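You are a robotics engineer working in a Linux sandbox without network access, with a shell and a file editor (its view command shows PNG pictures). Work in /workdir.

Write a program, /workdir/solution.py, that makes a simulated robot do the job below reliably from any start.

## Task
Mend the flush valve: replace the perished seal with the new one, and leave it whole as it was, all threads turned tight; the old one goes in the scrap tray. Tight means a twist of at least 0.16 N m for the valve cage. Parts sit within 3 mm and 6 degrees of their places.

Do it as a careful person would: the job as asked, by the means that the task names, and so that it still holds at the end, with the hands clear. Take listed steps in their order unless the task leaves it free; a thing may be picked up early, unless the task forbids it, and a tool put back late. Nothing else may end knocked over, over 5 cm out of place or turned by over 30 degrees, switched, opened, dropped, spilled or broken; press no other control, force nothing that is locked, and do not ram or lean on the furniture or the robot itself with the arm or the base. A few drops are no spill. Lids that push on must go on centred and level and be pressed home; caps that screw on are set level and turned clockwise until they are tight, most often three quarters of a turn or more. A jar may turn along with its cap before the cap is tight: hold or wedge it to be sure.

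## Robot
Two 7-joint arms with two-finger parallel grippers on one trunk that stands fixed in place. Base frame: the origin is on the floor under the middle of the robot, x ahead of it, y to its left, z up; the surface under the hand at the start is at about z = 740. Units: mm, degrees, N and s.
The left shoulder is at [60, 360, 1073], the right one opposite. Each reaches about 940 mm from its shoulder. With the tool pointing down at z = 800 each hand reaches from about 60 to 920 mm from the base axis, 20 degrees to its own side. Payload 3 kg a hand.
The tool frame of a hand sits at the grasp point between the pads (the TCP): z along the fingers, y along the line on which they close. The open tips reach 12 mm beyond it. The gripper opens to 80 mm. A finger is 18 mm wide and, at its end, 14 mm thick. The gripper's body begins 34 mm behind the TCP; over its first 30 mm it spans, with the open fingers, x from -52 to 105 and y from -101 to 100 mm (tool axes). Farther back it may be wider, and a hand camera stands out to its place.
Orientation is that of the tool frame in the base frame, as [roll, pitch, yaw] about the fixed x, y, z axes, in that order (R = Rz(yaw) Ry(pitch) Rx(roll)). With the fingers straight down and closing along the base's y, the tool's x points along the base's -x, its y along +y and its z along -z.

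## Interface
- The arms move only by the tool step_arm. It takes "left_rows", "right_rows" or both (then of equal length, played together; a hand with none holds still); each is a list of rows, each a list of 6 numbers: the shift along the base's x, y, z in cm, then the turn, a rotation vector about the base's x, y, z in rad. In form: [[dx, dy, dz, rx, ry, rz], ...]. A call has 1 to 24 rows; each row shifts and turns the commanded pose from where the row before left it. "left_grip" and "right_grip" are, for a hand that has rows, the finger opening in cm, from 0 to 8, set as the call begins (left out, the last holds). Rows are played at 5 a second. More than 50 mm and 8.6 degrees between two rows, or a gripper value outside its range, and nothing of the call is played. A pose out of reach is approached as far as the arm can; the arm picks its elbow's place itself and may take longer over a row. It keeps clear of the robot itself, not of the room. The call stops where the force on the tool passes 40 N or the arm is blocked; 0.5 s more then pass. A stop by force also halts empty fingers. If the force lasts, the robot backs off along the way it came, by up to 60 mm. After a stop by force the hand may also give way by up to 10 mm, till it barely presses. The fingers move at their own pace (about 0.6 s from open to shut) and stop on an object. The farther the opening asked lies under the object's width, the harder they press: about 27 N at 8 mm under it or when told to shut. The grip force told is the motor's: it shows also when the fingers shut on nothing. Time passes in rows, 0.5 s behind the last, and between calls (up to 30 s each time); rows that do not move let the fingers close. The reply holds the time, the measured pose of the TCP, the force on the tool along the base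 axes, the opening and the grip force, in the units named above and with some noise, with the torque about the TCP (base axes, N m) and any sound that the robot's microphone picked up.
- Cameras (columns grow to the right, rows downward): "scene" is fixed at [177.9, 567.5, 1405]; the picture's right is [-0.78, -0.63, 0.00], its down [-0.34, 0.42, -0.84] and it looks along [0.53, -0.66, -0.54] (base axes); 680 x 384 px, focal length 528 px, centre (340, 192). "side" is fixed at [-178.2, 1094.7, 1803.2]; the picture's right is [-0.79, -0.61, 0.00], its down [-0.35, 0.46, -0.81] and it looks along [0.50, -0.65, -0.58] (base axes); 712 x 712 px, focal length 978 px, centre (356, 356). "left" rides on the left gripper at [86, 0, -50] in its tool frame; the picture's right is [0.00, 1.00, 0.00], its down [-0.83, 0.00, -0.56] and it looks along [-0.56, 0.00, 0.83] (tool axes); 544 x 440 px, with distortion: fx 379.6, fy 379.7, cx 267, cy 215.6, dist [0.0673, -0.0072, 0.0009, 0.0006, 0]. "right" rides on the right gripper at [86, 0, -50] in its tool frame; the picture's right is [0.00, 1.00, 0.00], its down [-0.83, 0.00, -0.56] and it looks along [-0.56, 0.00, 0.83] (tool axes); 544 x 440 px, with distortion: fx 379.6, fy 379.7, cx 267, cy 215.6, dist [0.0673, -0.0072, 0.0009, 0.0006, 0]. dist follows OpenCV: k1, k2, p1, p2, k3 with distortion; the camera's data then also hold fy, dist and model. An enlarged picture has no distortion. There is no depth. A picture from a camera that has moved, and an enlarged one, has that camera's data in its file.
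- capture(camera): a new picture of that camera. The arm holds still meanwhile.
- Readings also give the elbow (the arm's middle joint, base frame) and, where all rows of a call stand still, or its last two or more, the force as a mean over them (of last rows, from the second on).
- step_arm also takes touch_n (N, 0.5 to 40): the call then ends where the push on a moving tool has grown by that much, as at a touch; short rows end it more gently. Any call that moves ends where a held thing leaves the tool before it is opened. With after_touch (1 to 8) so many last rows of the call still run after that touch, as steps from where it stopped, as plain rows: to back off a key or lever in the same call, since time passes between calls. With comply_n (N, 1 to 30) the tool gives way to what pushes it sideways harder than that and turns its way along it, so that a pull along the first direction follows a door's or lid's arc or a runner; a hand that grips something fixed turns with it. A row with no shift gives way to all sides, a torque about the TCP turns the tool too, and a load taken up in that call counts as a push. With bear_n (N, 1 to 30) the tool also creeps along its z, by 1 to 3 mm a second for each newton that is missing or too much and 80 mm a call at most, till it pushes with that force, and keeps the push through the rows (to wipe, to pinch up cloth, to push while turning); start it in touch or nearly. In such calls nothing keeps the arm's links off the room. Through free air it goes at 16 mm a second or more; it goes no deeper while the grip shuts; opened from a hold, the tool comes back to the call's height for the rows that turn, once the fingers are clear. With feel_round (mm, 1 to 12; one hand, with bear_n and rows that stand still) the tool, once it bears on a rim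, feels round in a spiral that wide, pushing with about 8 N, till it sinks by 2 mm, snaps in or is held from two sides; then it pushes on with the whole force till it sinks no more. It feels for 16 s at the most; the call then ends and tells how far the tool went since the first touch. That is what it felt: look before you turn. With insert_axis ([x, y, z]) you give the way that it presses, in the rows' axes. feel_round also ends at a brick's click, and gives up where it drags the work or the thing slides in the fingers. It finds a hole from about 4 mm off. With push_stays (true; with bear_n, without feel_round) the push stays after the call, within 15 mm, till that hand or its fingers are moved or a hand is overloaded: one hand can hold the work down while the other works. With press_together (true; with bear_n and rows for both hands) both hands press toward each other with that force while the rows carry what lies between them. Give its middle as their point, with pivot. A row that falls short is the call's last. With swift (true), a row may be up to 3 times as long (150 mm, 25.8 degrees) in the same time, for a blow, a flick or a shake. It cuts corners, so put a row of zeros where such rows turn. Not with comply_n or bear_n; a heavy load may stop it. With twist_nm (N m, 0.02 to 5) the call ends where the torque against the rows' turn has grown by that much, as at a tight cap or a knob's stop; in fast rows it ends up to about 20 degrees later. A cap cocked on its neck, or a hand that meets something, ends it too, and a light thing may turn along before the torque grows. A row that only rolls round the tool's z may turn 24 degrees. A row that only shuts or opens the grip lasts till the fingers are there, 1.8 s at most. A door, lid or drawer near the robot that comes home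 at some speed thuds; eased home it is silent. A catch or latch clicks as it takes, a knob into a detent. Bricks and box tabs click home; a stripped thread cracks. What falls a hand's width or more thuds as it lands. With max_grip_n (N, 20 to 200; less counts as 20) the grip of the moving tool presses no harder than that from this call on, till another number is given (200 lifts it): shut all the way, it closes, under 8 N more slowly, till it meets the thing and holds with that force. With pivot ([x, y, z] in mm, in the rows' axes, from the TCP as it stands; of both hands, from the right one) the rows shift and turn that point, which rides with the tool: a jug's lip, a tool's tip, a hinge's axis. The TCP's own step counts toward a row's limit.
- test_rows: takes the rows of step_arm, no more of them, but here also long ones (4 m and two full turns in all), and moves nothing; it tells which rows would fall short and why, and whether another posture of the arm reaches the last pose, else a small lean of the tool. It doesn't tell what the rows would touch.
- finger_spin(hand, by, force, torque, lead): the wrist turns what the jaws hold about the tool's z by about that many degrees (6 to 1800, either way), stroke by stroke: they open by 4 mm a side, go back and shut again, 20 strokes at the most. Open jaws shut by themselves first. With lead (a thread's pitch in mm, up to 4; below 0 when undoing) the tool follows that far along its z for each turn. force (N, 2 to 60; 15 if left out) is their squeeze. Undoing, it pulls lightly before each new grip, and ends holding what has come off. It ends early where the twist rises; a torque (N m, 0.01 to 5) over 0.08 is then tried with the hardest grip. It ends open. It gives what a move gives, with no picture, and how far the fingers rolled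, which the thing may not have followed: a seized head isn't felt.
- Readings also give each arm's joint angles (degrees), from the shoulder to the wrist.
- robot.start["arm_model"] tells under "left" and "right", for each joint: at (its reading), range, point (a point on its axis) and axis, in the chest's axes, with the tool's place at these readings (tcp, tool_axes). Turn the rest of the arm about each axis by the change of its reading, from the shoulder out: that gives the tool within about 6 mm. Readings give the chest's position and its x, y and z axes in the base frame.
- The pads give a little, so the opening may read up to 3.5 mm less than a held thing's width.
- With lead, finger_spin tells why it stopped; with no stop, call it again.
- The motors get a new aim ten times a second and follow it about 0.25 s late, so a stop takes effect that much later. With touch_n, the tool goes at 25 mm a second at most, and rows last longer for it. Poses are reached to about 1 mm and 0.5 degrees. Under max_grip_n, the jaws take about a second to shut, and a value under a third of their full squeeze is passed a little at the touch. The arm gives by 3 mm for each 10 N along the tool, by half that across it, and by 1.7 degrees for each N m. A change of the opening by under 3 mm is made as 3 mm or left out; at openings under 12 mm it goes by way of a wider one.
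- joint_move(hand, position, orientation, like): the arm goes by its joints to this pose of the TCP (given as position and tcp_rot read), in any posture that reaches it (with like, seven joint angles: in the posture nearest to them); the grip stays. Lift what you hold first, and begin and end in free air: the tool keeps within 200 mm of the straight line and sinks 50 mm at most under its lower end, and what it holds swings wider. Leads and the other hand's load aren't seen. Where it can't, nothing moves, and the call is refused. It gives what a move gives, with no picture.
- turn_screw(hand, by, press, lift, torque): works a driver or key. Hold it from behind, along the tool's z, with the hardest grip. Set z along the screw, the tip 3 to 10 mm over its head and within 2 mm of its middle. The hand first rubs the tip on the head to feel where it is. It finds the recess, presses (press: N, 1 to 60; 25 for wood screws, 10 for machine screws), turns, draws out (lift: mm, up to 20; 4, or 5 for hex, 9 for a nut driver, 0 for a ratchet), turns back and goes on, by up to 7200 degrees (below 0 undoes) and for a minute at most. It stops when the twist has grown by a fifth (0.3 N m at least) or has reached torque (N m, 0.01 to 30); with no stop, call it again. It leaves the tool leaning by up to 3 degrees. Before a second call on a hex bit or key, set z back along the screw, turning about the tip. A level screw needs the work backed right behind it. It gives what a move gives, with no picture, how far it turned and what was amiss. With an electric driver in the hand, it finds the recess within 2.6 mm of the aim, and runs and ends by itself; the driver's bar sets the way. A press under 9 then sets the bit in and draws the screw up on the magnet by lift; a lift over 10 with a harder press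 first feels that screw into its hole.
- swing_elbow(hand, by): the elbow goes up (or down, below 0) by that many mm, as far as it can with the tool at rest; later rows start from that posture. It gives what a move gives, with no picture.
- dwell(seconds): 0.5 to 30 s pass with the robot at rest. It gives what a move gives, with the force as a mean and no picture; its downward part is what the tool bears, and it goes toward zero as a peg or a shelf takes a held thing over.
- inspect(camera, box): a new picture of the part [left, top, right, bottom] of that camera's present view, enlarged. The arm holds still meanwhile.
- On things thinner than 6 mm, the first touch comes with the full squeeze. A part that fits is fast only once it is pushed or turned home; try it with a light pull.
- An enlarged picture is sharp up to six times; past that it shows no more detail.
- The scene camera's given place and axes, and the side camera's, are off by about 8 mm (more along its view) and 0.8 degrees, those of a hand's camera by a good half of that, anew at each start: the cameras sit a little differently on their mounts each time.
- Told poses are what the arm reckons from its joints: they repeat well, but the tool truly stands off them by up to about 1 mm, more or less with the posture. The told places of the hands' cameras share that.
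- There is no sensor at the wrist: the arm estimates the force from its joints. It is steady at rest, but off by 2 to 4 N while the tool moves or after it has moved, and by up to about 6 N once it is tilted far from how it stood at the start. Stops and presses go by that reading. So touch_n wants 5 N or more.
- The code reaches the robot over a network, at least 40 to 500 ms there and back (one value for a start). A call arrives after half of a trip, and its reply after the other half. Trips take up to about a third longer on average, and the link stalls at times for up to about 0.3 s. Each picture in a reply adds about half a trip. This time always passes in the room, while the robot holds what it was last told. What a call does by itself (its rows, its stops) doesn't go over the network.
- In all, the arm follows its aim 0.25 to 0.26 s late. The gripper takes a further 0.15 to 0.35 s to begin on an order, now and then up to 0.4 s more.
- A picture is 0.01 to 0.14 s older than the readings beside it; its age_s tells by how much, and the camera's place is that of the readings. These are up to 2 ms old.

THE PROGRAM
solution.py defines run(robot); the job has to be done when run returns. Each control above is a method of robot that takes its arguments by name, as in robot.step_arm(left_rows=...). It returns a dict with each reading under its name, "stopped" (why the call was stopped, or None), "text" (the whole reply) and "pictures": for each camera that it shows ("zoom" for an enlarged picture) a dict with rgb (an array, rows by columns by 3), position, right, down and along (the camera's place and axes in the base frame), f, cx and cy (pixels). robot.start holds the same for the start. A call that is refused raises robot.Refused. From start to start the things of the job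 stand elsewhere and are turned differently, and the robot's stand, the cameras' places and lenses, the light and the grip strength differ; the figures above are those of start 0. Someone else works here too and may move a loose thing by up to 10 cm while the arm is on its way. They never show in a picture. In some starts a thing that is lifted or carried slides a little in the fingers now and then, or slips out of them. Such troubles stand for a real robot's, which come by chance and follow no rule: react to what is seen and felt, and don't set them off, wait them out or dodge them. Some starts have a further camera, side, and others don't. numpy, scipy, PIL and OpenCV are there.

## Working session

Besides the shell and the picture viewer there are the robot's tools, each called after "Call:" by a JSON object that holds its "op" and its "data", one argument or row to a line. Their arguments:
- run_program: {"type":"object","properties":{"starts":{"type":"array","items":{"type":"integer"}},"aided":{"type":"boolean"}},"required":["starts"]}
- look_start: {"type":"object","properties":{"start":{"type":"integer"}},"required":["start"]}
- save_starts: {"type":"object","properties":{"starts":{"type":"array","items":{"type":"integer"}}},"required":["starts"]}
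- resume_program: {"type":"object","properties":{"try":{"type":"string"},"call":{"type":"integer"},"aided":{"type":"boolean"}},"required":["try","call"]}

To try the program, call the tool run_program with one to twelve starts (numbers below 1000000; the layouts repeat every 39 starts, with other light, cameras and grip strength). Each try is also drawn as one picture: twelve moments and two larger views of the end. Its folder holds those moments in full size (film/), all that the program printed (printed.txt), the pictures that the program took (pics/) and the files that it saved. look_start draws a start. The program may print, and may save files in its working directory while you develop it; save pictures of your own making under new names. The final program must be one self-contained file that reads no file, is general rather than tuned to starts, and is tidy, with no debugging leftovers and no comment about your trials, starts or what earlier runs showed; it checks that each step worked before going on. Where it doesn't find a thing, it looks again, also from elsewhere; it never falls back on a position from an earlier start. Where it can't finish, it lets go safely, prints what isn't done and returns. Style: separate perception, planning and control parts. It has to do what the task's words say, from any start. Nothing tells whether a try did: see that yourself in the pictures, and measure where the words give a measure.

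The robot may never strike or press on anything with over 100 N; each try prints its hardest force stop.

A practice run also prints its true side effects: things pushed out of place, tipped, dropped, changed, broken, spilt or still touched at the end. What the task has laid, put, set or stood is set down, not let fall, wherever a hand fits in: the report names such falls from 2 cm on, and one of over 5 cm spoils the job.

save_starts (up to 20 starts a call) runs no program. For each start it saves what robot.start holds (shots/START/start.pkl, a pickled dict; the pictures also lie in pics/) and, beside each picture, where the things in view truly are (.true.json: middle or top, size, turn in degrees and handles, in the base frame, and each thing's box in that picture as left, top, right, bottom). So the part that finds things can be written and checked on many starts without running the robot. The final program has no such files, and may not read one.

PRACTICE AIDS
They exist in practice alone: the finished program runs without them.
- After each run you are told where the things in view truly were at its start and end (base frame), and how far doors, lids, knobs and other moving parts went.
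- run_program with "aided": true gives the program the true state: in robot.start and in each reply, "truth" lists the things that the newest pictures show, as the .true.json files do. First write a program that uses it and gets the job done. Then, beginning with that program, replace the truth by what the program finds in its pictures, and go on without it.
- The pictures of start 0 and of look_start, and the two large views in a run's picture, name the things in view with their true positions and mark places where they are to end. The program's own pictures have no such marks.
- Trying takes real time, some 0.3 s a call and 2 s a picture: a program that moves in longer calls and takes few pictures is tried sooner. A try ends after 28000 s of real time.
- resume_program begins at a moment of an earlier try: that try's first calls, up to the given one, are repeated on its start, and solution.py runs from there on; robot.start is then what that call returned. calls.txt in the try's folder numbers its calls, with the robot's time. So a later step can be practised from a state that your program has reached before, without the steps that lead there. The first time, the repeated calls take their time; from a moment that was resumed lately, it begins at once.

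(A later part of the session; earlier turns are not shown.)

```bash
cd /workdir && wc -l src/*.py && cat src/a_head.py && cat build.sh && cat src/z_debug.py
```

```text
   86 src/a_head.py
  353 src/b_perception.py
  237 src/c_planning.py
  268 src/d_control.py
  547 src/e_job.py
   55 src/z_debug.py
 1546 total
"""Replace the seal of a flush valve.

The left hand unscrews the cage from the side. The right hand lifts cage, float,
tube, stop ring and button off as one stack and holds it aside, while the left
hand swaps the seals. The stack goes back and is screwed tight, and the right
hand lays the old seal in the scrap tray.

Lengths are in mm and in the base frame unless said otherwise, angles in degrees.
"""
import warnings
from collections import namedtuple
from contextlib import suppress

import cv2
import numpy as np
from scipy import ndimage
from scipy.optimize import least_squares
from scipy.spatial.transform import Rotation

# ------------------------------------------------------------------ the parts

# A ring's sizes, and the colour channel that stands above both others by at least that log ratio.
Ring = namedtuple("Ring", "outer inner height chamfer channel purity")

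TABLE = 740.0
STOP_RING = Ring(outer=20.7, inner=None, height=16.0, chamfer=0.0, channel=1, purity=0.25)
SEAL = Ring(outer=27.9, inner=19.0, height=9.0, chamfer=0.75, channel=0, purity=0.55)
TRAY_SIZE = (130.0, 100.0)
TABLE_TINT = np.array([-0.07, 0.0, -0.11])  # log ratios of red, green and blue to green

# The two seals, with how much warmer in colour than its surroundings each is at least.
Kind = namedtuple("Kind", "name warmth")
NEW, OLD = Kind("new seal", 0.6), Kind("old seal", 0.08)

# Heights of the middle of a part, or of the place where it is gripped.
SEAL_ON_TABLE = TABLE + 4.5
SEAL_IN_TRAY = TABLE + 8.5
CAGE_FOOT = TABLE + 38.0  # unscrewed
SEAL_ON_SEAT = TABLE + 60.5
CAGE_GRIP = TABLE + 108.0
STOP_RING_HEIGHT = TABLE + 134.0
TUBE_GRIP = TABLE + 164.0
TUBE_LIFTED = TABLE + 226.5  # the hanging cage clears the seat
OVERHEAD = TABLE + 300.0

CAGE_WIDTH = 55.0
TUBE_WIDTH = 25.0
SEAL_PINCH = 51.0  # holds a seal and leaves it nearly round
SEAL_SQUEEZE = 37.0  # holds it firmly enough to be felt
THREAD_PITCH = 4.0
STACK_HANG = 146.0  # from the grip on the tube down to the foot of the hanging cage

# The valve's body as (x range, y range, top) and (x, y, radius, top), from its axis.
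PLATE = ((-58, 58), (-116, 62), TABLE + 31)
POSTS = ((0, 0, 34, TABLE + 47), (0, 0, 28, TABLE + 65), (0, -80, 12, TABLE + 147))

# The hand's camera in the tool frame.
CAMERA_AT = np.array([86.0, 0.0, -50.0])
CAMERA_LOOKS = np.array([-0.56, 0.0, 0.83])

UP = np.array([0.0, 0.0, 1.0])


class Trouble(Exception):
    """A step could not be done."""


def at(place, z):
    """The point at height z over a place."""
    return np.array([place[0], place[1], z], float)


def apart(a, b):
    """Distance between two places, heights aside."""
    return float(np.hypot(a[0] - b[0], a[1] - b[1]))


def heading_vector(heading):
    return np.array([np.cos(np.radians(heading)), np.sin(np.radians(heading)), 0.0])


def nearest_parallel(heading, to):
    """The heading or its opposite, whichever is nearer to another one."""
    return (heading - to + 90) % 180 - 90 + to


#!/bin/bash
# build.sh [dev [extra.py]]
cd /workdir; cat src/a_head.py src/b_perception.py src/c_planning.py src/d_control.py src/e_job.py > /tmp/m.py
cp /tmp/m.py solution.py
if [ "$1" = dev ]; then cat src/z_debug.py $2 >> solution.py; fi
python3 -m py_compile solution.py && wc -l solution.py


# ---- development only
_run = run
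def run(robot):
    import functools, traceback, time, json
    np.set_printoptions(precision=2, suppress=True, linewidth=250)
    log = open('log.txt', 'w', buffering=1); state = {'n': 0, 't': 0}
    def short(x):
        if isinstance(x, Pose): return f"P{x.position}"
        if isinstance(x, Grip):
            y = x.pose.rotation.apply([0, 1, 0]); return f"G{x.pose.position}h{np.degrees(np.arctan2(-y[0], y[1])):.0f}t{x.tilt}"
        if isinstance(x, Fit): return f"F{x.centre}lean{np.degrees(np.arccos(min(1,x.normal[2]))):.1f}e{x.error:.2f}"
        if isinstance(x, (list, tuple)): return '(' + ','.join(short(e) for e in x) + ')'
        if isinstance(x, float): return f"{x:.2f}"
        if isinstance(x, (View, Outline, Landmark, Terrain, Reach, Arm)): return ''
        return str(x)
    def wrap(owner, name, enter=False):
        f = owner[name] if isinstance(owner, dict) else getattr(owner, name)
        @functools.wraps(f)
        def g(*a, **k):
            if enter: print(f"== {name} (call {state['n']}, t={state['t']})", file=log)
            r = f(*a, **k)
            if name == 'calibrate': r2 = f"{a[0][:3]}{np.degrees(a[0][3:])}" + ''.join(f" {m.centre}x{len(m.outlines)}" for m in a[1])
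            else: r2 = short(r)
            if not enter or r is not None: print(f"   -> {name}: {r2}", file=log)
            return r
        if isinstance(owner, dict): owner[name] = g
        else: setattr(owner, name, g)
    for n in ('fit_ring', 'calibrate', 'spot_seal', 'spot_tray', 'spot_on_valve', 'plan_grip', 'plan_rest', 'plan_park', 'rank_stop_rings', 'locate_stop_ring'): wrap(globals(), n)
    for n in DEBUG_STEPS:
        if hasattr(Job, n): wrap(Job, n, True)
    for n in ('stack_slide', 'held_offset', 'is_seated', 'put_down'):
        if hasattr(Job, n): wrap(Job, n)
    for n in ('comes_up', 'twist_held'): wrap(Wrench, n)
    call = Link.call
    def logged(self, name, **a):
        r = call(self, name, **a); state['n'] += 1; R = self.readings; state['t'] = R['time']
        h = a.get('hand') or a.get('camera') or ('left' if 'left_rows' in a else 'right')
        if h not in ('left', 'right'): h = 'left'
        if name == 'dwell': return r
        M = Rotation.from_euler('xyz', R[h + '_tcp_rot'], degrees=True).as_matrix()
        extra = [l for l in r['text'].split('\n') if not l.startswith(('left', 'right', 'chest', 'time', 'stops so far', 'picture', 'truth'))]
        t = r.get('truth') or []
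        if isinstance(t, dict): t = t.get('things', [])
        tr = {x['name']: f"{x['name'].split()[0][:3]}{x['name'].split()[-1][:4]}{x['centre']}y{x.get('yaw')}t{x.get('tilt')}".replace('.0', '').replace(' ', '') for x in t if 'centre' in x}
        ch = [v for k, v in tr.items() if state.get(k) != v]; state.update(tr)
        g = a.get(h + '_grip')
        print(f"[{state['n']}] {R['time']} {name[:4]} {h[0]} n{len(a.get(h+'_rows',[]))}{'' if g is None else ' g%.1f'%(g*10)} p={R[h+'_position']} h={np.degrees(np.arctan2(-M[0,1],M[1,1])):.1f} tl={np.degrees(np.arccos(np.clip(-M[2,2],-1,1))):.1f} F={R[h+'_force']} Mz={R[h+'_moment'][2]} w={R[h+'_width']}/{R[h+'_grasp_force']}".replace(', ', ',')
              + (' q=' + str([round(x) for x in R[h + '_joint angles']]).replace(' ', '') if name != 'capture' else '') + ' ' + ' | '.join(extra)[:110 if name != 'capture' else 0] + ' ' + ' '.join(ch), file=log)
        return r
    Link.call = logged
    try: (globals().get('dev_run') or _run)(robot)
    except Exception: traceback.print_exc(file=log); print(traceback.format_exc()[-600:])
DEBUG_STEPS = ('survey', 'measure_valve', 'search', 'unscrew_cage', 'lift_stack', 'remove_old_seal', 'lay_aside', 'lift_off_valve', 'pick_seal', 'stand_astride', 'fetch_new_seal', 'lower_on_seat', 'return_stack', 'tighten_cage', 'scrap_old_seal', 'pass_seal', 'find_tray')
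```

```bash
cd /workdir && cat src/d_control.py
```

```text
# -------------------------------------------------------------------- control

STILL = np.zeros(6)

# Joint angles that pick the arm's posture, with the tool down and with it level.
POSTURES = {("left", "down"): [0, 20, 0, 100, 0, 60, 0], ("left", "level"): [-15, 40, 40, 110, 115, 50, 10],
            ("right", "down"): [0, 0, 0, 110, 0, 70, 10], ("right", "level"): [60, 15, -18, 125, -125, 60, -28]}


class Link:
    """The robot with its latest readings."""

    def __init__(self, robot):
        self.robot, self.readings = robot, robot.start

    def call(self, name, **arguments):
        try:
            reply = getattr(self.robot, name)(**arguments)
        except self.robot.Refused as refusal:
            raise Trouble(f"{name} was refused: {refusal}") from refusal
        self.readings = {**self.readings, **reply}
        return reply


class Arm:
    """One arm with its hand and its camera."""

    def __init__(self, link, side):
        self.link, self.side = link, side
        self.model = link.readings["arm_model"][side]
        self.reach = Reach(np.add(link.readings["chest position"], self.model["point"][0]))
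        self.gains, self.mount = white_balance(link.readings["pictures"][side]), np.zeros(6)

    def read(self, name):
        return np.array(self.link.readings[f"{self.side}_{name}"], float)

    @property
    def pose(self):
        return Pose(self.read("position"), Rotation.from_euler("xyz", self.read("tcp_rot"), degrees=True))

    @property
    def width(self):
        return float(self.read("width"))

    @property
    def closing_line(self):
        return self.pose.rotation.apply([0, 1, 0])

    def look(self):
        """A picture from the hand's camera, once the arm has settled."""
        self.link.call("dwell", seconds=0.5)
        return View(self.link.call("capture", camera=self.side)["pictures"][self.side], self.gains, self.mount)

    def way_to(self, goal):
        """Shift and rotation vector from the present pose to another, the way round that the wrist allows."""
        now = self.pose
        turn = (goal.rotation * now.rotation.inv()).as_rotvec()
        wrist_axis = now.rotation.apply(np.dot(self.model["tool_axes"], self.model["axis"][-1]))
        lowest, highest = self.model["range"][-1]
        wrist_angle = self.read("joint angles")[-1] + np.degrees(turn @ wrist_axis)
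        if np.linalg.norm(turn) > 1.5 and not lowest < wrist_angle < highest:
            turn *= 1 - 2 * np.pi / np.linalg.norm(turn)
        return np.r_[goal.position - now.position, turn]

    def play(self, rows, opening=None, **guards):
        """Play rows of shifts and rotation vectors; returns why they were stopped, or None."""
        arguments = {f"{self.side}_rows": (np.array(rows) / [10, 10, 10, 1, 1, 1]).tolist(), **guards}
        if opening is not None:
            arguments[f"{self.side}_grip"] = opening / 10
        return self.link.call("step_arm", **arguments)["stopped"]

    def grip(self, opening, most=200):
        self.play([STILL], opening, max_grip_n=most)

    def feels_seal(self):
        """Whether a squeezed seal pushes back on the fingers."""
        return self.width > SEAL_SQUEEZE - 6 and self.read("grasp_force") > 2

    def move(self, goal, opening=None, step=40.0, **guards):
        """Set out straight for a pose; returns why the hand was stopped, or None."""
        way = self.way_to(goal)
        count = int(max(np.linalg.norm(way[:3]) / step, np.degrees(np.linalg.norm(way[3:])) / 8)) + 1
        for done in range(0, count, 24):
            stop = self.play([way / count] * min(24, count - done), opening, **guards)
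            if stop:
                return stop
        return None

    def go(self, goal, opening=None, step=40.0, within=3.0):
        """Go straight to a pose through free air, and make sure of the arrival."""
        force = self.read("force")
        for _ in range(4):
            stop = self.move(goal, opening, step)
            if stop and "left the tool" not in stop:
                raise Trouble(f"the {self.side} arm was stopped: {stop}")
            way = self.way_to(goal)
            miss, twist = np.linalg.norm(way[:3]), np.degrees(np.linalg.norm(way[3:]))
            if miss <= within and twist < 2 or np.linalg.norm(self.read("force") - force) > 14:
                break
        if miss > max(within, 3) or twist > 4:
            raise Trouble(f"the {self.side} arm falls {miss:.0f} mm short of a pose")

    def rise_to(self, z):
        if self.pose.position[2] < z - 20:
            self.move(raised(self.pose, z - self.pose.position[2]))

    def feel_way(self, goal, touch):
        """Go gently to a pose; tells whether it was reached without meeting anything firm."""
        for _ in range(5):
            before = np.linalg.norm(self.way_to(goal)[:3])
            stop = self.move(goal, step=4, touch_n=touch)
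            left = np.linalg.norm(self.way_to(goal)[:3])
            if not stop or left < 2.5:
                return True
            if before - left < 4 or "limit" in stop:
                break
        return False

    def change_posture(self, goal, posture):
        """Go by the joints to a pose in free air, or to one a little higher, with the tool down or level."""
        with warnings.catch_warnings():
            warnings.simplefilter("ignore")  # a level tool has no unique roll and yaw
            angles = goal.rotation.as_euler("xyz", degrees=True).tolist()
        outward = heading_vector(self.reach.bearing(goal.position))
        for out, up in ((0, 0), (40, 30), (80, 60), (0, 90), (140, 100), (-60, 60)):
            with suppress(Trouble):
                stop = self.link.call("joint_move", hand=self.side, orientation=angles,
                                      position=(goal.position + out * outward + up * UP).tolist(),
                                      like=POSTURES[self.side, posture])["stopped"]
                break
        else:
            raise Trouble(f"the {self.side} arm finds no way to hold its tool {posture}")
        if stop:
            raise Trouble(f"the {self.side} arm was stopped: {stop}")

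    def let_go(self):
        """Set down whatever the hand holds, open it, and take it back and up."""
        if self.width < 58:
            self.move(Pose(at(self.pose.position, TABLE + 14), self.pose.rotation), step=5, touch_n=8)
        self.grip(min(self.width + 14, 80))
        if self.pose.position[2] < OVERHEAD - 40:
            position, rotation = self.pose
            self.move(Pose(position - 90 * rotation.apply(UP), rotation), step=20)
            self.rise_to(OVERHEAD)


class Wrench:
    """The left hand turning the cage from the side, stroke by stroke."""

    STROKE, OPEN = 47.0, 72.0

    def __init__(self, arm, axis):
        self.arm, self.axis = arm, axis
        self.anticlockwise_end = arm.reach.bearing(axis) - 8
        self.clockwise_end = self.anticlockwise_end - self.STROKE
        self.middle = self.clockwise_end + 20
        self.drift = np.zeros(6)
        self.thread = 0.0  # the angle it took to get the cage off

    def pose(self, heading, back=0.0, z=CAGE_GRIP):
        return side_pose(self.axis, heading, z, back)

    def stand_by(self):
        """Come level in front of the cage."""
        self.arm.rise_to(OVERHEAD + 20)
        self.arm.change_posture(self.pose(self.middle, 140, OVERHEAD + 10), "level")
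        self.arm.go(self.pose(self.middle, 90), opening=78, step=30)

    def engage(self, heading):
        self.arm.go(self.pose(self.middle), step=15)
        self.arm.go(self.pose(heading), within=1)
        self.drift = np.zeros(6)

    def withdraw(self):
        self.arm.grip(78)
        self.arm.go(self.pose(self.middle))
        self.arm.go(self.pose(self.middle, 90), step=25)

    def leave(self):
        self.arm.go(self.pose(self.middle, 140, OVERHEAD + 10))
        self.arm.change_posture(rest_pose(self.arm.reach), "down")

    def turning(self, angle, count):
        """Rows that turn by an angle and follow the thread."""
        return [np.array([0, 0, THREAD_PITCH * angle / 360, 0, 0, np.radians(angle)]) / count] * count

    def check_hold(self):
        if abs(self.arm.width - CAGE_WIDTH) > 4:
            raise Trouble("the fingers did not close on the cage")

    def stroke(self, angle):
        """Shut the fingers and turn; returns why the hand was stopped, or None."""
        stop = self.arm.play([STILL] * 4 + self.turning(angle, 7), opening=0)
        self.check_hold()
        return stop

    def rewind(self, heading, lead_in=0.0):
        """Open the fingers and swing back, the last bit the way the next stroke will go.

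        A hand that grips cannot tell where it would stand free, so the place is
        corrected by what was left over after the last swing.
        """
        goal = self.pose(heading)
        way = np.r_[self.drift[:5], self.arm.way_to(goal)[5] - np.radians(lead_in)]
        count = int(abs(np.degrees(way[5])) / 8) + 1
        rows = [STILL] * 4 + [way / count] * count + (self.turning(lead_in, 2) if lead_in else [])
        if self.arm.play(rows, opening=self.OPEN):
            self.arm.go(goal)
        self.drift = self.arm.way_to(goal)

    def comes_up(self):
        """Whether the gripped cage follows a light pull."""
        z = self.arm.pose.position[2]
        self.arm.play([np.r_[2 * UP, 0, 0, 0]] * 2 + [STILL])
        rise = self.arm.pose.position[2] - z
        self.arm.play([np.r_[-2 * UP, 0, 0, 0]] * 2)
        return rise > 3

    def unscrew(self):
        """Turn the cage off its thread."""
        self.engage(self.clockwise_end)
        self.arm.grip(0)
        self.check_hold()
        first = (self.arm.closing_line[:2], self.arm.pose.position[:2])
        for count in range(1, 31):
            self.stroke(self.STROKE)
            if count == 1:
                self.feel_axis(first, (self.arm.closing_line[:2], self.arm.pose.position[:2]))
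            if (count >= 8 or self.thread) and self.comes_up():
                self.thread = self.thread or count * self.STROKE
                return
            self.rewind(self.clockwise_end)
        raise Trouble("the cage does not come off its thread")

    def feel_axis(self, *grips):
        """Each grip centres the hand on the cage along its closing line; two give the axis."""
        lines = np.array([line for line, _ in grips])
        if abs(np.linalg.det(lines)) > 0.5:
            felt = np.linalg.solve(lines, [line @ place for line, place in grips])
            if apart(felt, self.axis) < 5:
                self.axis = at(felt, TABLE)

    def twist_held(self):
        """Turn a little more and let go; returns the twist that the cage bore, in N m."""
        self.arm.play(self.turning(-3, 3) + [STILL] * 3)
        loaded = self.arm.read("moment")[2]
        self.arm.play([STILL] * 6, opening=self.OPEN)
        return loaded - self.arm.read("moment")[2]

    def tighten(self, thread):
        """Screw the cage down, briskly at first and by feel toward the end of its thread."""
        self.engage(self.anticlockwise_end)
        for _ in range(30):
            brisk = thread > 170
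            thread -= self.STROKE
            if brisk:
                if self.stroke(-self.STROKE):
                    thread = 0
            else:
                self.arm.grip(0)
                self.check_hold()
                stop = self.arm.play(self.turning(-self.STROKE, 20), twist_nm=0.5)
                if (stop or thread < 30) and self.twist_held() > 0.3:
                    return
            self.rewind(self.anticlockwise_end, lead_in=0 if thread > 170 else -3)
        raise Trouble("the cage does not come tight")
```

```bash
cd /workdir && cat src/e_job.py
```

```text
# -------------------------------------------------------------------- the job

# A held seal: its middle in the tool frame, the hand's tilt, and how it looked when it was gripped.
Hold = namedtuple("Hold", "offset tilt seen")

NUDGES = [np.array([x, y, 0.0]) for x, y in ((0, 0), (1.5, 0), (-1.5, 0), (0, 1.5), (0, -1.5))]
TILTS = [0, 10, -10, 18, -18, -28, -38]
VALVE_TILTS, SEAT_HEADING = [0, 6, 12, 18], -55

REMOVE, FIT = "take the old seal out", "put the new seal in"
ASSEMBLE, SCRAP = "put the valve together, tight", "lay the old seal in the scrap tray"


class Job:
    """The steps of the job, with what is known of the things on the table."""

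    def __init__(self, robot):
        self.link = Link(robot)
        self.left, self.right = Arm(self.link, "left"), Arm(self.link, "right")
        self.start_pictures = robot.start["pictures"]
        self.to_do = [REMOVE, FIT, SCRAP]
        self.stop_ring = self.terrain = self.wrench = None
        self.lying = {}  # where the seals on the table were last seen
        self.tight_ring = self.loose_ring = None  # the stop ring as seen on the tight cage and on the loose one
        self.tube_pose = None  # where the right hand took the tube
        self.parked = None  # place and heading at which it holds the stack aside
        self.seat_tilt = 0  # the tilt at which the left hand gets at the seat

    @property
    def valve(self):
        return at(self.stop_ring.centre, TABLE)

    @property
    def seat(self):
        return at(self.stop_ring.centre, SEAL_ON_SEAT)

    def do(self):
        self.survey()
        self.to_do.append(ASSEMBLE)
        self.open_valve()
        try:
            self.remove_old_seal()
            self.to_do.remove(REMOVE)
            self.fit_new_seal()
            self.to_do.remove(FIT)
        except Trouble as trouble:
            print(f"The seals could not be swapped: {trouble}.")
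            self.left.let_go()
        if self.parked:
            self.return_stack()
        self.tighten_cage()
        self.to_do.remove(ASSEMBLE)
        if REMOVE not in self.to_do:
            self.scrap_old_seal()
            self.to_do.remove(SCRAP)

    # Getting about and looking

    def refresh(self, target=None):
        """Bring the terrain up to date; target is the kind of seal that is to be picked up."""
        others = [place for kind, place in self.lying.items() if kind is not target]
        self.terrain.update(others, self.lying.get(target), self.parked)

    def travel(self, arm, goal, opening=None, step=40.0):
        for pose in self.terrain.route(arm.reach, arm.pose, goal)[:-1]:
            arm.go(pose, opening, step, within=8)
        arm.go(goal, opening, step)

    @staticmethod
    def look_at(arm, target, heading, height=OVERHEAD, tilt=0):
        """A picture from above everything; where the arm falls short, from as far as it gets."""
        arm.rise_to(OVERHEAD)
        arm.move(arm.reach.gaze(target, heading, height, tilt))
        return arm.look()

    def other(self, arm):
        return self.right if arm is self.left else self.left

    def search(self, arm, kind, last_seen, turn=0):
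        """Look for a seal on the table, first where it was and then all about; tells whether it was found."""
        sweeps = [(-130, 60, 0), (20, 230, 0), (110, 0, -45), (-130, -130, 0), (-120, 380, 0), (110, -30, 35)]
        side = arm.reach.side
        targets = [(self.valve + [x, side * y, 0], side * turn) for x, y, turn in sweeps]
        if last_seen is not None:
            targets.insert(0, (at(last_seen, TABLE), turn))
        for target, turn in targets:
            if side * target[1] < -arm.reach.CROSSING:
                continue
            view = self.look_at(arm, target, arm.reach.bearing(target) + turn, OVERHEAD + 20, -10)
            self.terrain.add(view)
            place = spot_seal(view, kind, SEAL_ON_TABLE, target)
            if place is not None and (kind is OLD or is_real_seal(view, place)):
                self.lying[kind] = place
                return True
        return False

    # Finding the things

    def valve_guesses(self):
        yield from rank_stop_rings([View(picture, self.left.gains) for picture in self.start_pictures.values()])
        for x, y in ((650, 150), (650, -50), (800, 100), (550, 400)):
            target = np.array([x, y, TABLE])
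            view = self.look_at(self.left, target, self.left.reach.bearing(target), OVERHEAD + 100)
            yield from spot_stop_rings(view)

    def sight_valve(self, guess):
        """Look at a green thing from two places on high; returns those views if it is the stop ring."""
        arm = self.left
        overview = self.look_at(arm, at(guess + [-40, 70, 0], TABLE), -10, OVERHEAD + 80, -15)
        places = [place for place in spot_stop_rings(overview) if apart(place, guess) < 80]
        if not places:
            return None
        self.stop_ring = Landmark(STOP_RING, places[0])
        closer = self.look_at(arm, places[0], arm.reach.bearing(places[0]) - 35)
        if not all(self.stop_ring.add(view, slack=22) for view in (overview, closer)):
            return None
        calibrate(arm.mount, [self.stop_ring])
        return [overview, closer]

    def measure_valve(self):
        """Turn the left hand close over the stop ring, to learn its place and the camera's mount."""
        arm = self.left
        bearing = arm.reach.bearing(self.valve)
        for tilt in range(0, 25, 4):
            above = Pose(self.stop_ring.centre - attitude(bearing, tilt).apply(50 * UP), attitude(bearing, tilt))
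            if arm.reach.allows(raised(above, 60)):
                break
        poses = [Pose(above.position, attitude(bearing, tilt, spin)) for spin in (80, 20, -40)]
        arm.go(raised(poses[0], 70), opening=80, within=6)
        seen = 0
        for pose in poses:
            arm.go(pose, step=20)
            seen += self.stop_ring.add(arm.look(), slack=12)
        arm.go(raised(arm.pose, 70), within=6)
        if seen < 2:
            raise Trouble("the stop ring does not show from close by")
        calibrate(arm.mount, [self.stop_ring])

    def survey(self):
        self.right.go(rest_pose(self.right.reach), within=30)
        views = next(filter(None, map(self.sight_valve, self.valve_guesses())), None)
        if views is None:
            raise Trouble("the valve was not found")
        self.measure_valve()
        self.terrain, self.wrench = Terrain(self.valve), Wrench(self.left, self.valve)
        views.append(View(self.start_pictures["left"], self.left.gains, self.left.mount))
        for view in views:
            self.terrain.add(view)
        places = (spot_seal(view, NEW, SEAL_ON_TABLE, self.valve) for view in views)
        if not self.search(self.left, NEW, next((p for p in places if p is not None), None)):
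            raise Trouble("the new seal was not found")

    # The cage and the stack

    def watch_valve(self):
        """A picture of the valve from the left, clear of the right hand."""
        rotation = attitude(-91, 28)
        eye = at(self.valve, TABLE + 125) - 320 * rotation.apply(CAMERA_LOOKS)
        self.refresh()
        self.travel(self.left, Pose(eye - rotation.apply(CAMERA_AT), rotation), opening=80)
        return self.left.look()

    def open_valve(self):
        for _ in range(3):
            self.unscrew_cage()
            if self.lift_stack():
                return
        raise Trouble("the stack does not lift off")

    def unscrew_cage(self):
        self.wrench.stand_by()
        if self.tight_ring is None:
            self.tight_ring = locate_stop_ring(self.left.look(), self.stop_ring.centre)
        if self.tight_ring is None:
            raise Trouble("the valve is not where it was measured")
        self.wrench.unscrew()
        self.wrench.withdraw()
        self.wrench.leave()

    def stack_route(self):
        """Poses of the right hand from above the valve to above the place where the stack waits."""
        place, heading = self.parked
        low = TABLE + 22 + STACK_HANG
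        return [side_pose(self.tube_pose.position, 0, TUBE_LIFTED),
                side_pose(self.valve - [112, 0, 0], -5, TUBE_LIFTED),
                side_pose(self.valve - [125, 20, 0], -5, low), side_pose(place, heading, low)]

    def check_tube(self):
        if abs(self.right.width - TUBE_WIDTH) > 4:
            raise Trouble("the right hand does not hold the tube")

    def carry_stack(self, route):
        for pose in route:
            self.right.go(pose, step=18)
            self.check_tube()

    def lift_tube(self):
        """Take the tube and raise the stack by it; where the thread holds the cage, let go again. Tells which."""
        arm = self.right
        arm.go(side_pose((self.valve + self.wrench.axis) / 2, 0, TUBE_GRIP), step=15, within=0.8)
        arm.grip(0)
        self.check_tube()
        self.tube_pose = arm.pose
        if arm.feel_way(side_pose(self.tube_pose.position, 0, TUBE_LIFTED), touch=12):
            return True
        arm.feel_way(self.tube_pose, touch=8)
        self.leave_tube()
        return False

    def leave_tube(self):
        self.right.grip(60)
        self.right.go(side_pose(self.valve, 0, TUBE_GRIP, 90), step=20)

    def retire_right_hand(self):
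        self.right.go(side_pose(self.valve, 0, OVERHEAD + 10, 130), opening=80)
        self.right.change_posture(rest_pose(self.right.reach), "down")

    def lift_stack(self):
        """Take the stack off the valve and hold it aside, its foot on the table; tells whether it came off."""
        arm = self.right
        self.loose_ring = locate_stop_ring(self.watch_valve(), self.stop_ring.centre + 6 * UP)
        if self.loose_ring is None:
            raise Trouble("the loose cage does not stand upright")
        view = self.look_at(arm, self.valve + [-130, -190, 0], 15, OVERHEAD + 60, -10)
        park = plan_park(view, arm.reach, self.valve, self.lying.values())
        arm.change_posture(side_pose(self.valve, 0, OVERHEAD + 10, 130), "level")
        arm.go(side_pose(self.valve, 0, TUBE_GRIP, 90), opening=60, step=30)
        mark = Landmark(STOP_RING, self.loose_ring, loose=1.0)
        if sum(mark.add(seen, slack=22) for seen in (view, arm.look())):
            calibrate(arm.mount, [mark])
        self.terrain.add(view)
        if not self.lift_tube():
            self.retire_right_hand()
            return False
        self.parked = park
        self.carry_stack(self.stack_route()[1:])
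        arm.feel_way(side_pose(*park, TABLE + STACK_HANG - 2), touch=10)
        return True

    def stack_slide(self):
        """How far the stack that hangs over the valve has slid, along the fingers and upward."""
        position = self.right.pose.position
        expected = self.loose_ring + [position[0] - self.tube_pose.position[0], 0, position[2] - STACK_HANG - CAGE_FOOT]
        ring = locate_stop_ring(self.left.look(), expected, loose=(12, 0.3, 12))
        return np.zeros(3) if ring is None else (ring - expected) * [1, 0, 1]

    def return_stack(self):
        arm = self.right
        self.watch_valve()
        route = self.stack_route()
        self.carry_stack(route[::-1])
        for nudge in NUDGES:
            down = Pose(self.tube_pose.position - self.stack_slide() + nudge - UP, route[0].rotation)
            above = Pose(at(down.position, route[0].position[2]), down.rotation)
            arm.go(above, step=10, within=0.8)
            if not arm.feel_way(down, touch=8):
                arm.feel_way(above, touch=15)
                continue
            self.leave_tube()
            ring = locate_stop_ring(self.left.look(), self.loose_ring)
            if ring is not None and ring[2] < self.loose_ring[2] + 2.5 or not self.lift_tube():
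                break
        else:
            raise Trouble("the stack does not go back on the valve")
        self.parked = None
        self.retire_right_hand()

    def tighten_cage(self):
        self.wrench.stand_by()
        for thread in (self.wrench.thread, 0, 0):
            self.wrench.tighten(thread)
            self.wrench.withdraw()
            ring = locate_stop_ring(self.left.look(), self.tight_ring)
            if ring is not None and abs(ring[2] - self.tight_ring[2]) < 1.5:
                break
        else:
            raise Trouble("the cage is not back at its height")
        self.wrench.leave()

    # The seals

    def seat_grip(self, tilts):
        self.refresh()
        return plan_grip(self.terrain, self.left.reach, self.seat, tilts, SEAT_HEADING)

    def look_at_seat(self):
        self.travel(self.left, raised(self.seat_grip([self.seat_tilt]).pose, 75), opening=OPEN_FOR_SEAL)
        return self.left.look()

    @staticmethod
    def pinch(arm):
        """Close on a soft seal till the opening really is about the wanted one."""
        arm.grip(SEAL_PINCH)
        if arm.width > SEAL_PINCH + 1.2 and arm.read("grasp_force") < 5:
            arm.grip(2 * SEAL_PINCH - arm.width - 1)

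    def put_down(self, arm, pose):
        """Carry a held seal to a grip pose and leave it there, unless something is in the way; tells which."""
        self.travel(arm, raised(pose, 30), step=25)
        arm.feel_way(raised(pose, 1), touch=8)
        room = arm.pose.position[2] < pose.position[2] + 12
        if room:
            arm.grip(64)
        arm.go(raised(pose, 80), step=25)
        return room

    def lay_aside(self, arm, kind, tilt):
        """Lay a held seal on a free part of the table; tells whether it is seen there."""
        for _ in range(3):
            self.refresh()
            place, grip = plan_rest(self.terrain, arm.reach, self.other(arm).reach, tilt, self.lying.values())
            if self.put_down(arm, grip.pose):
                break
            self.terrain.forget(place, 40)
        else:
            raise Trouble("things lie where the table was free")
        place = spot_seal(arm.look(), kind, SEAL_ON_TABLE, place, 100)
        if place is not None:
            self.lying[kind] = place
        return place is not None

    def lift_off_valve(self, kind, place):
        """Take a seal from where it lies on the valve to the table; tells whether it is seen there."""
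        arm, heading = self.left, SEAT_HEADING
        if apart(place, self.seat) < 8:
            place = self.seat
        else:
            heading = nearest_parallel(np.degrees(np.arctan2(*(place - self.seat)[1::-1])), heading)
        self.refresh()
        grip = plan_grip(self.terrain, arm.reach, place, VALVE_TILTS, heading) or self.seat_grip([self.seat_tilt])
        self.travel(arm, raised(grip.pose, 22), opening=78, step=25)
        arm.feel_way(raised(grip.pose, -6), touch=8)
        arm.grip(SEAL_SQUEEZE, most=20)
        arm.go(raised(arm.pose, 21), step=3)
        return arm.feels_seal() and self.lay_aside(arm, kind, grip.tilt)

    def remove_old_seal(self):
        grip = self.seat_grip(VALVE_TILTS)
        if grip is None:
            raise Trouble("the left hand cannot get at the seat")
        self.seat_tilt, place = grip.tilt, self.seat
        for _ in range(6):
            if self.lift_off_valve(OLD, place):
                return
            place = spot_on_valve(self.look_at_seat(), OLD, self.valve)
            if place is None:
                self.search(self.left, OLD, self.valve - [100, 0, 0])
                return
        raise Trouble("the old seal does not come off")

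    def stand_astride(self, arm, kind, tilts, heading=None, exact=False):
        """Bring the open fingers astride a seal on the table, following it if it is moved.

        Returns the grip and the seal's middle, or None where this hand cannot find it or get at it.
        With exact, the left hand measures the new seal in the same terms as the valve.
        """
        last_seen, turns = self.lying.get(kind), [0, -50, 50]
        for _ in range(10):
            if kind not in self.lying and not self.search(arm, kind, last_seen, turns[0]):
                return None
            last_seen = self.lying[kind]
            self.refresh(target=kind)
            grip = plan_grip(self.terrain, arm.reach, last_seen, tilts, heading)
            if grip is None and len(turns) == 1:
                return None
            del self.lying[kind]
            if grip is None:
                del turns[0]
                continue
            self.travel(arm, raised(grip.pose, 80), opening=OPEN_FOR_SEAL)
            above = arm.look()
            place = spot_seal(above, kind, SEAL_ON_TABLE, last_seen, 130)
            if place is None:
                continue
            if apart(place, last_seen) > 7:
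                self.lying[kind] = place
                continue
            mark = Landmark(SEAL, place)
            if exact and mark.add(above, slack=6):
                calibrate(arm.mount, [self.stop_ring, mark])
            down = Pose(at(mark.centre, grip.pose.position[2]), grip.pose.rotation)
            arm.go(raised(down, 30), step=16)
            if not arm.feel_way(down, touch=7):
                self.terrain.forget(place, 90)
                tilts = [tilt for tilt in tilts if tilt != grip.tilt]
            elif not exact:
                return grip, place
            elif mark.outlines and mark.add(arm.look(), slack=3):
                calibrate(arm.mount, [self.stop_ring, mark])
                return grip, mark.centre
            arm.go(raised(down, 80))
        return None

    def pick_seal(self, arm, kind):
        """Squeeze a seal and lift it off the table; returns the hand's tilt, or None where it cannot."""
        for _ in range(4):
            stance = self.stand_astride(arm, kind, TILTS)
            if stance is None:
                break
            grip, place = stance
            arm.grip(SEAL_SQUEEZE)
            arm.go(raised(arm.pose, 18), step=6, within=6)
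            if arm.feels_seal():
                return grip.tilt
            arm.grip(OPEN_FOR_SEAL)
            self.lying[kind] = place
        return None

    def pass_seal(self, arm, kind):
        """Have one hand bring a seal within reach of the other."""
        self.travel(self.other(arm), rest_pose(self.other(arm).reach))
        tilt = self.pick_seal(arm, kind)
        if tilt is None:
            raise Trouble(f"neither hand finds a way to the {kind.name}")
        self.lay_aside(arm, kind, tilt)
        self.travel(arm, rest_pose(arm.reach))

    def see_held_seal(self, offset):
        """The fit of the new seal near an offset in the left hand, in the tool frame, or None."""
        arm = self.left
        view, pose = arm.look(), arm.pose
        centre = pose.position + pose.rotation.apply(offset)
        fit = fit_ring(Outline(view, SEAL, centre, 12, hole=True), centre, loose=(0.5, 0.5, 2), lean=3,
                       squeeze=(arm.closing_line, arm.width + 0.3))
        if fit is None or fit.error > 1.2:
            return None
        return Fit(*pose.rotation.inv().apply([fit.centre - pose.position, fit.normal]), fit.error)

    def held_offset(self, hold):
        """Where the held seal's middle is now, or None if it has gone, turned or slid far."""
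        now = self.see_held_seal(hold.offset)
        if now is None or now.normal @ hold.seen.normal < np.cos(np.radians(5)):
            return None
        slide = (now.centre - hold.seen.centre) * [1, 0, 1]
        return hold.offset + slide if np.linalg.norm(slide) < 4 else None

    def fetch_new_seal(self):
        """Pick the new seal up so that it can go on the seat; returns the hold, or None to try again."""
        arm = self.left
        stance = self.stand_astride(arm, NEW, [self.seat_tilt] + TILTS, heading=-45, exact=True)
        if stance is None:
            self.return_stack()
            self.pass_seal(self.right, NEW)
            self.open_valve()
            return None
        grip, centre = stance
        pose = arm.pose
        offset = pose.rotation.inv().apply(centre - pose.position) * [1, 0, 1]
        self.pinch(arm)
        hold = Hold(offset, grip.tilt, self.see_held_seal(offset))
        arm.go(raised(arm.pose, 35), step=8, within=6)
        if hold.seen is None or self.held_offset(hold) is None:
            self.put_down(arm, pose)
            self.lying[NEW] = centre
            return None
        if abs(grip.tilt) > 20 or self.seat_grip([grip.tilt]) is None:
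            self.lay_aside(arm, NEW, grip.tilt)
            return None
        return hold

    def lower_on_seat(self, hold):
        """Bring the held seal down on the spigot; tells whether it was still held right for that."""
        arm = self.left
        rotation = self.seat_grip([hold.tilt]).pose.rotation
        self.travel(arm, Pose(self.seat + 24 * UP - rotation.apply(hold.offset), rotation), step=25)
        offset = self.held_offset(hold)
        if offset is None:
            return False
        down = Pose(self.seat - rotation.apply(offset), rotation)
        arm.go(raised(down, 10), step=6, within=0.8)
        for _ in range(3):
            arm.move(down, step=2, touch_n=6)
            if arm.pose.position[2] < down.position[2] + 7:
                return True
        arm.go(raised(down, 24), step=6)
        return False

    def is_seated(self, view):
        fit = fit_ring(Outline(view, SEAL, self.seat, 14), self.seat)
        return fit is not None and fit.error < 0.7 and apart(fit.centre, self.seat) < 2

    def fit_new_seal(self):
        arm = self.left
        for _ in range(10):
            if NEW not in self.lying:
                view = self.look_at_seat()
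                if self.is_seated(view):
                    return
                place = spot_on_valve(view, NEW, self.valve)
                if place is not None:
                    self.lift_off_valve(NEW, place)
                    continue
            hold = self.fetch_new_seal()
            if hold is None:
                continue
            if self.lower_on_seat(hold):
                arm.grip(62)
                arm.go(raised(arm.pose, 40), step=20)
            else:
                self.lay_aside(arm, NEW, hold.tilt)
        raise Trouble("the new seal does not go on its seat")

    def find_tray(self):
        """The scrap tray's middle, the heading of its long sides, and whether the old seal shows in it."""
        for x, y, turn in ((-30, -260, 0), (-60, -330, -25), (-60, -160, 20), (60, -300, 30), (-150, -450, 0)):
            target = self.valve + [x, y, 0]
            view = self.look_at(self.right, target, self.right.reach.bearing(target) + turn, OVERHEAD + 30, -10)
            tray = spot_tray(view, target)
            if tray is not None:
                self.terrain.forget(tray[0], 80)
                self.terrain.add(view)
                return *tray, spot_seal(view, OLD, SEAL_IN_TRAY, tray[0], 42) is not None
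        raise Trouble("the scrap tray was not found")

    def scrap_old_seal(self):
        arm = self.right
        tray, along, _ = self.find_tray()
        for _ in range(5):
            tilt = self.pick_seal(arm, OLD)
            if tilt is None:
                self.pass_seal(self.left, OLD)
                continue
            for _ in range(3):
                self.refresh()
                heading = nearest_parallel(along + 90, arm.reach.bearing(tray))
                if self.put_down(arm, grip_pose(at(tray, SEAL_IN_TRAY), heading, tilt)):
                    break
                tray, along, _ = self.find_tray()
            else:
                raise Trouble("there is no room in the scrap tray")
            place = spot_seal(arm.look(), OLD, SEAL_IN_TRAY, tray, 100)
            tray, along, filled = self.find_tray()
            if filled or place is not None and apart(place, tray) < 42:
                return
        raise Trouble("the old seal is not in the scrap tray")


def run(robot):
    job = Job(robot)
    try:
        job.do()
    except Trouble as trouble:
        print(f"Stopped: {trouble}.")
    for arm in (job.left, job.right):
        with suppress(Trouble):
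            arm.let_go()
    print("Not done: " + "; ".join(job.to_do) + "." if job.to_do else "The valve is mended.")
```

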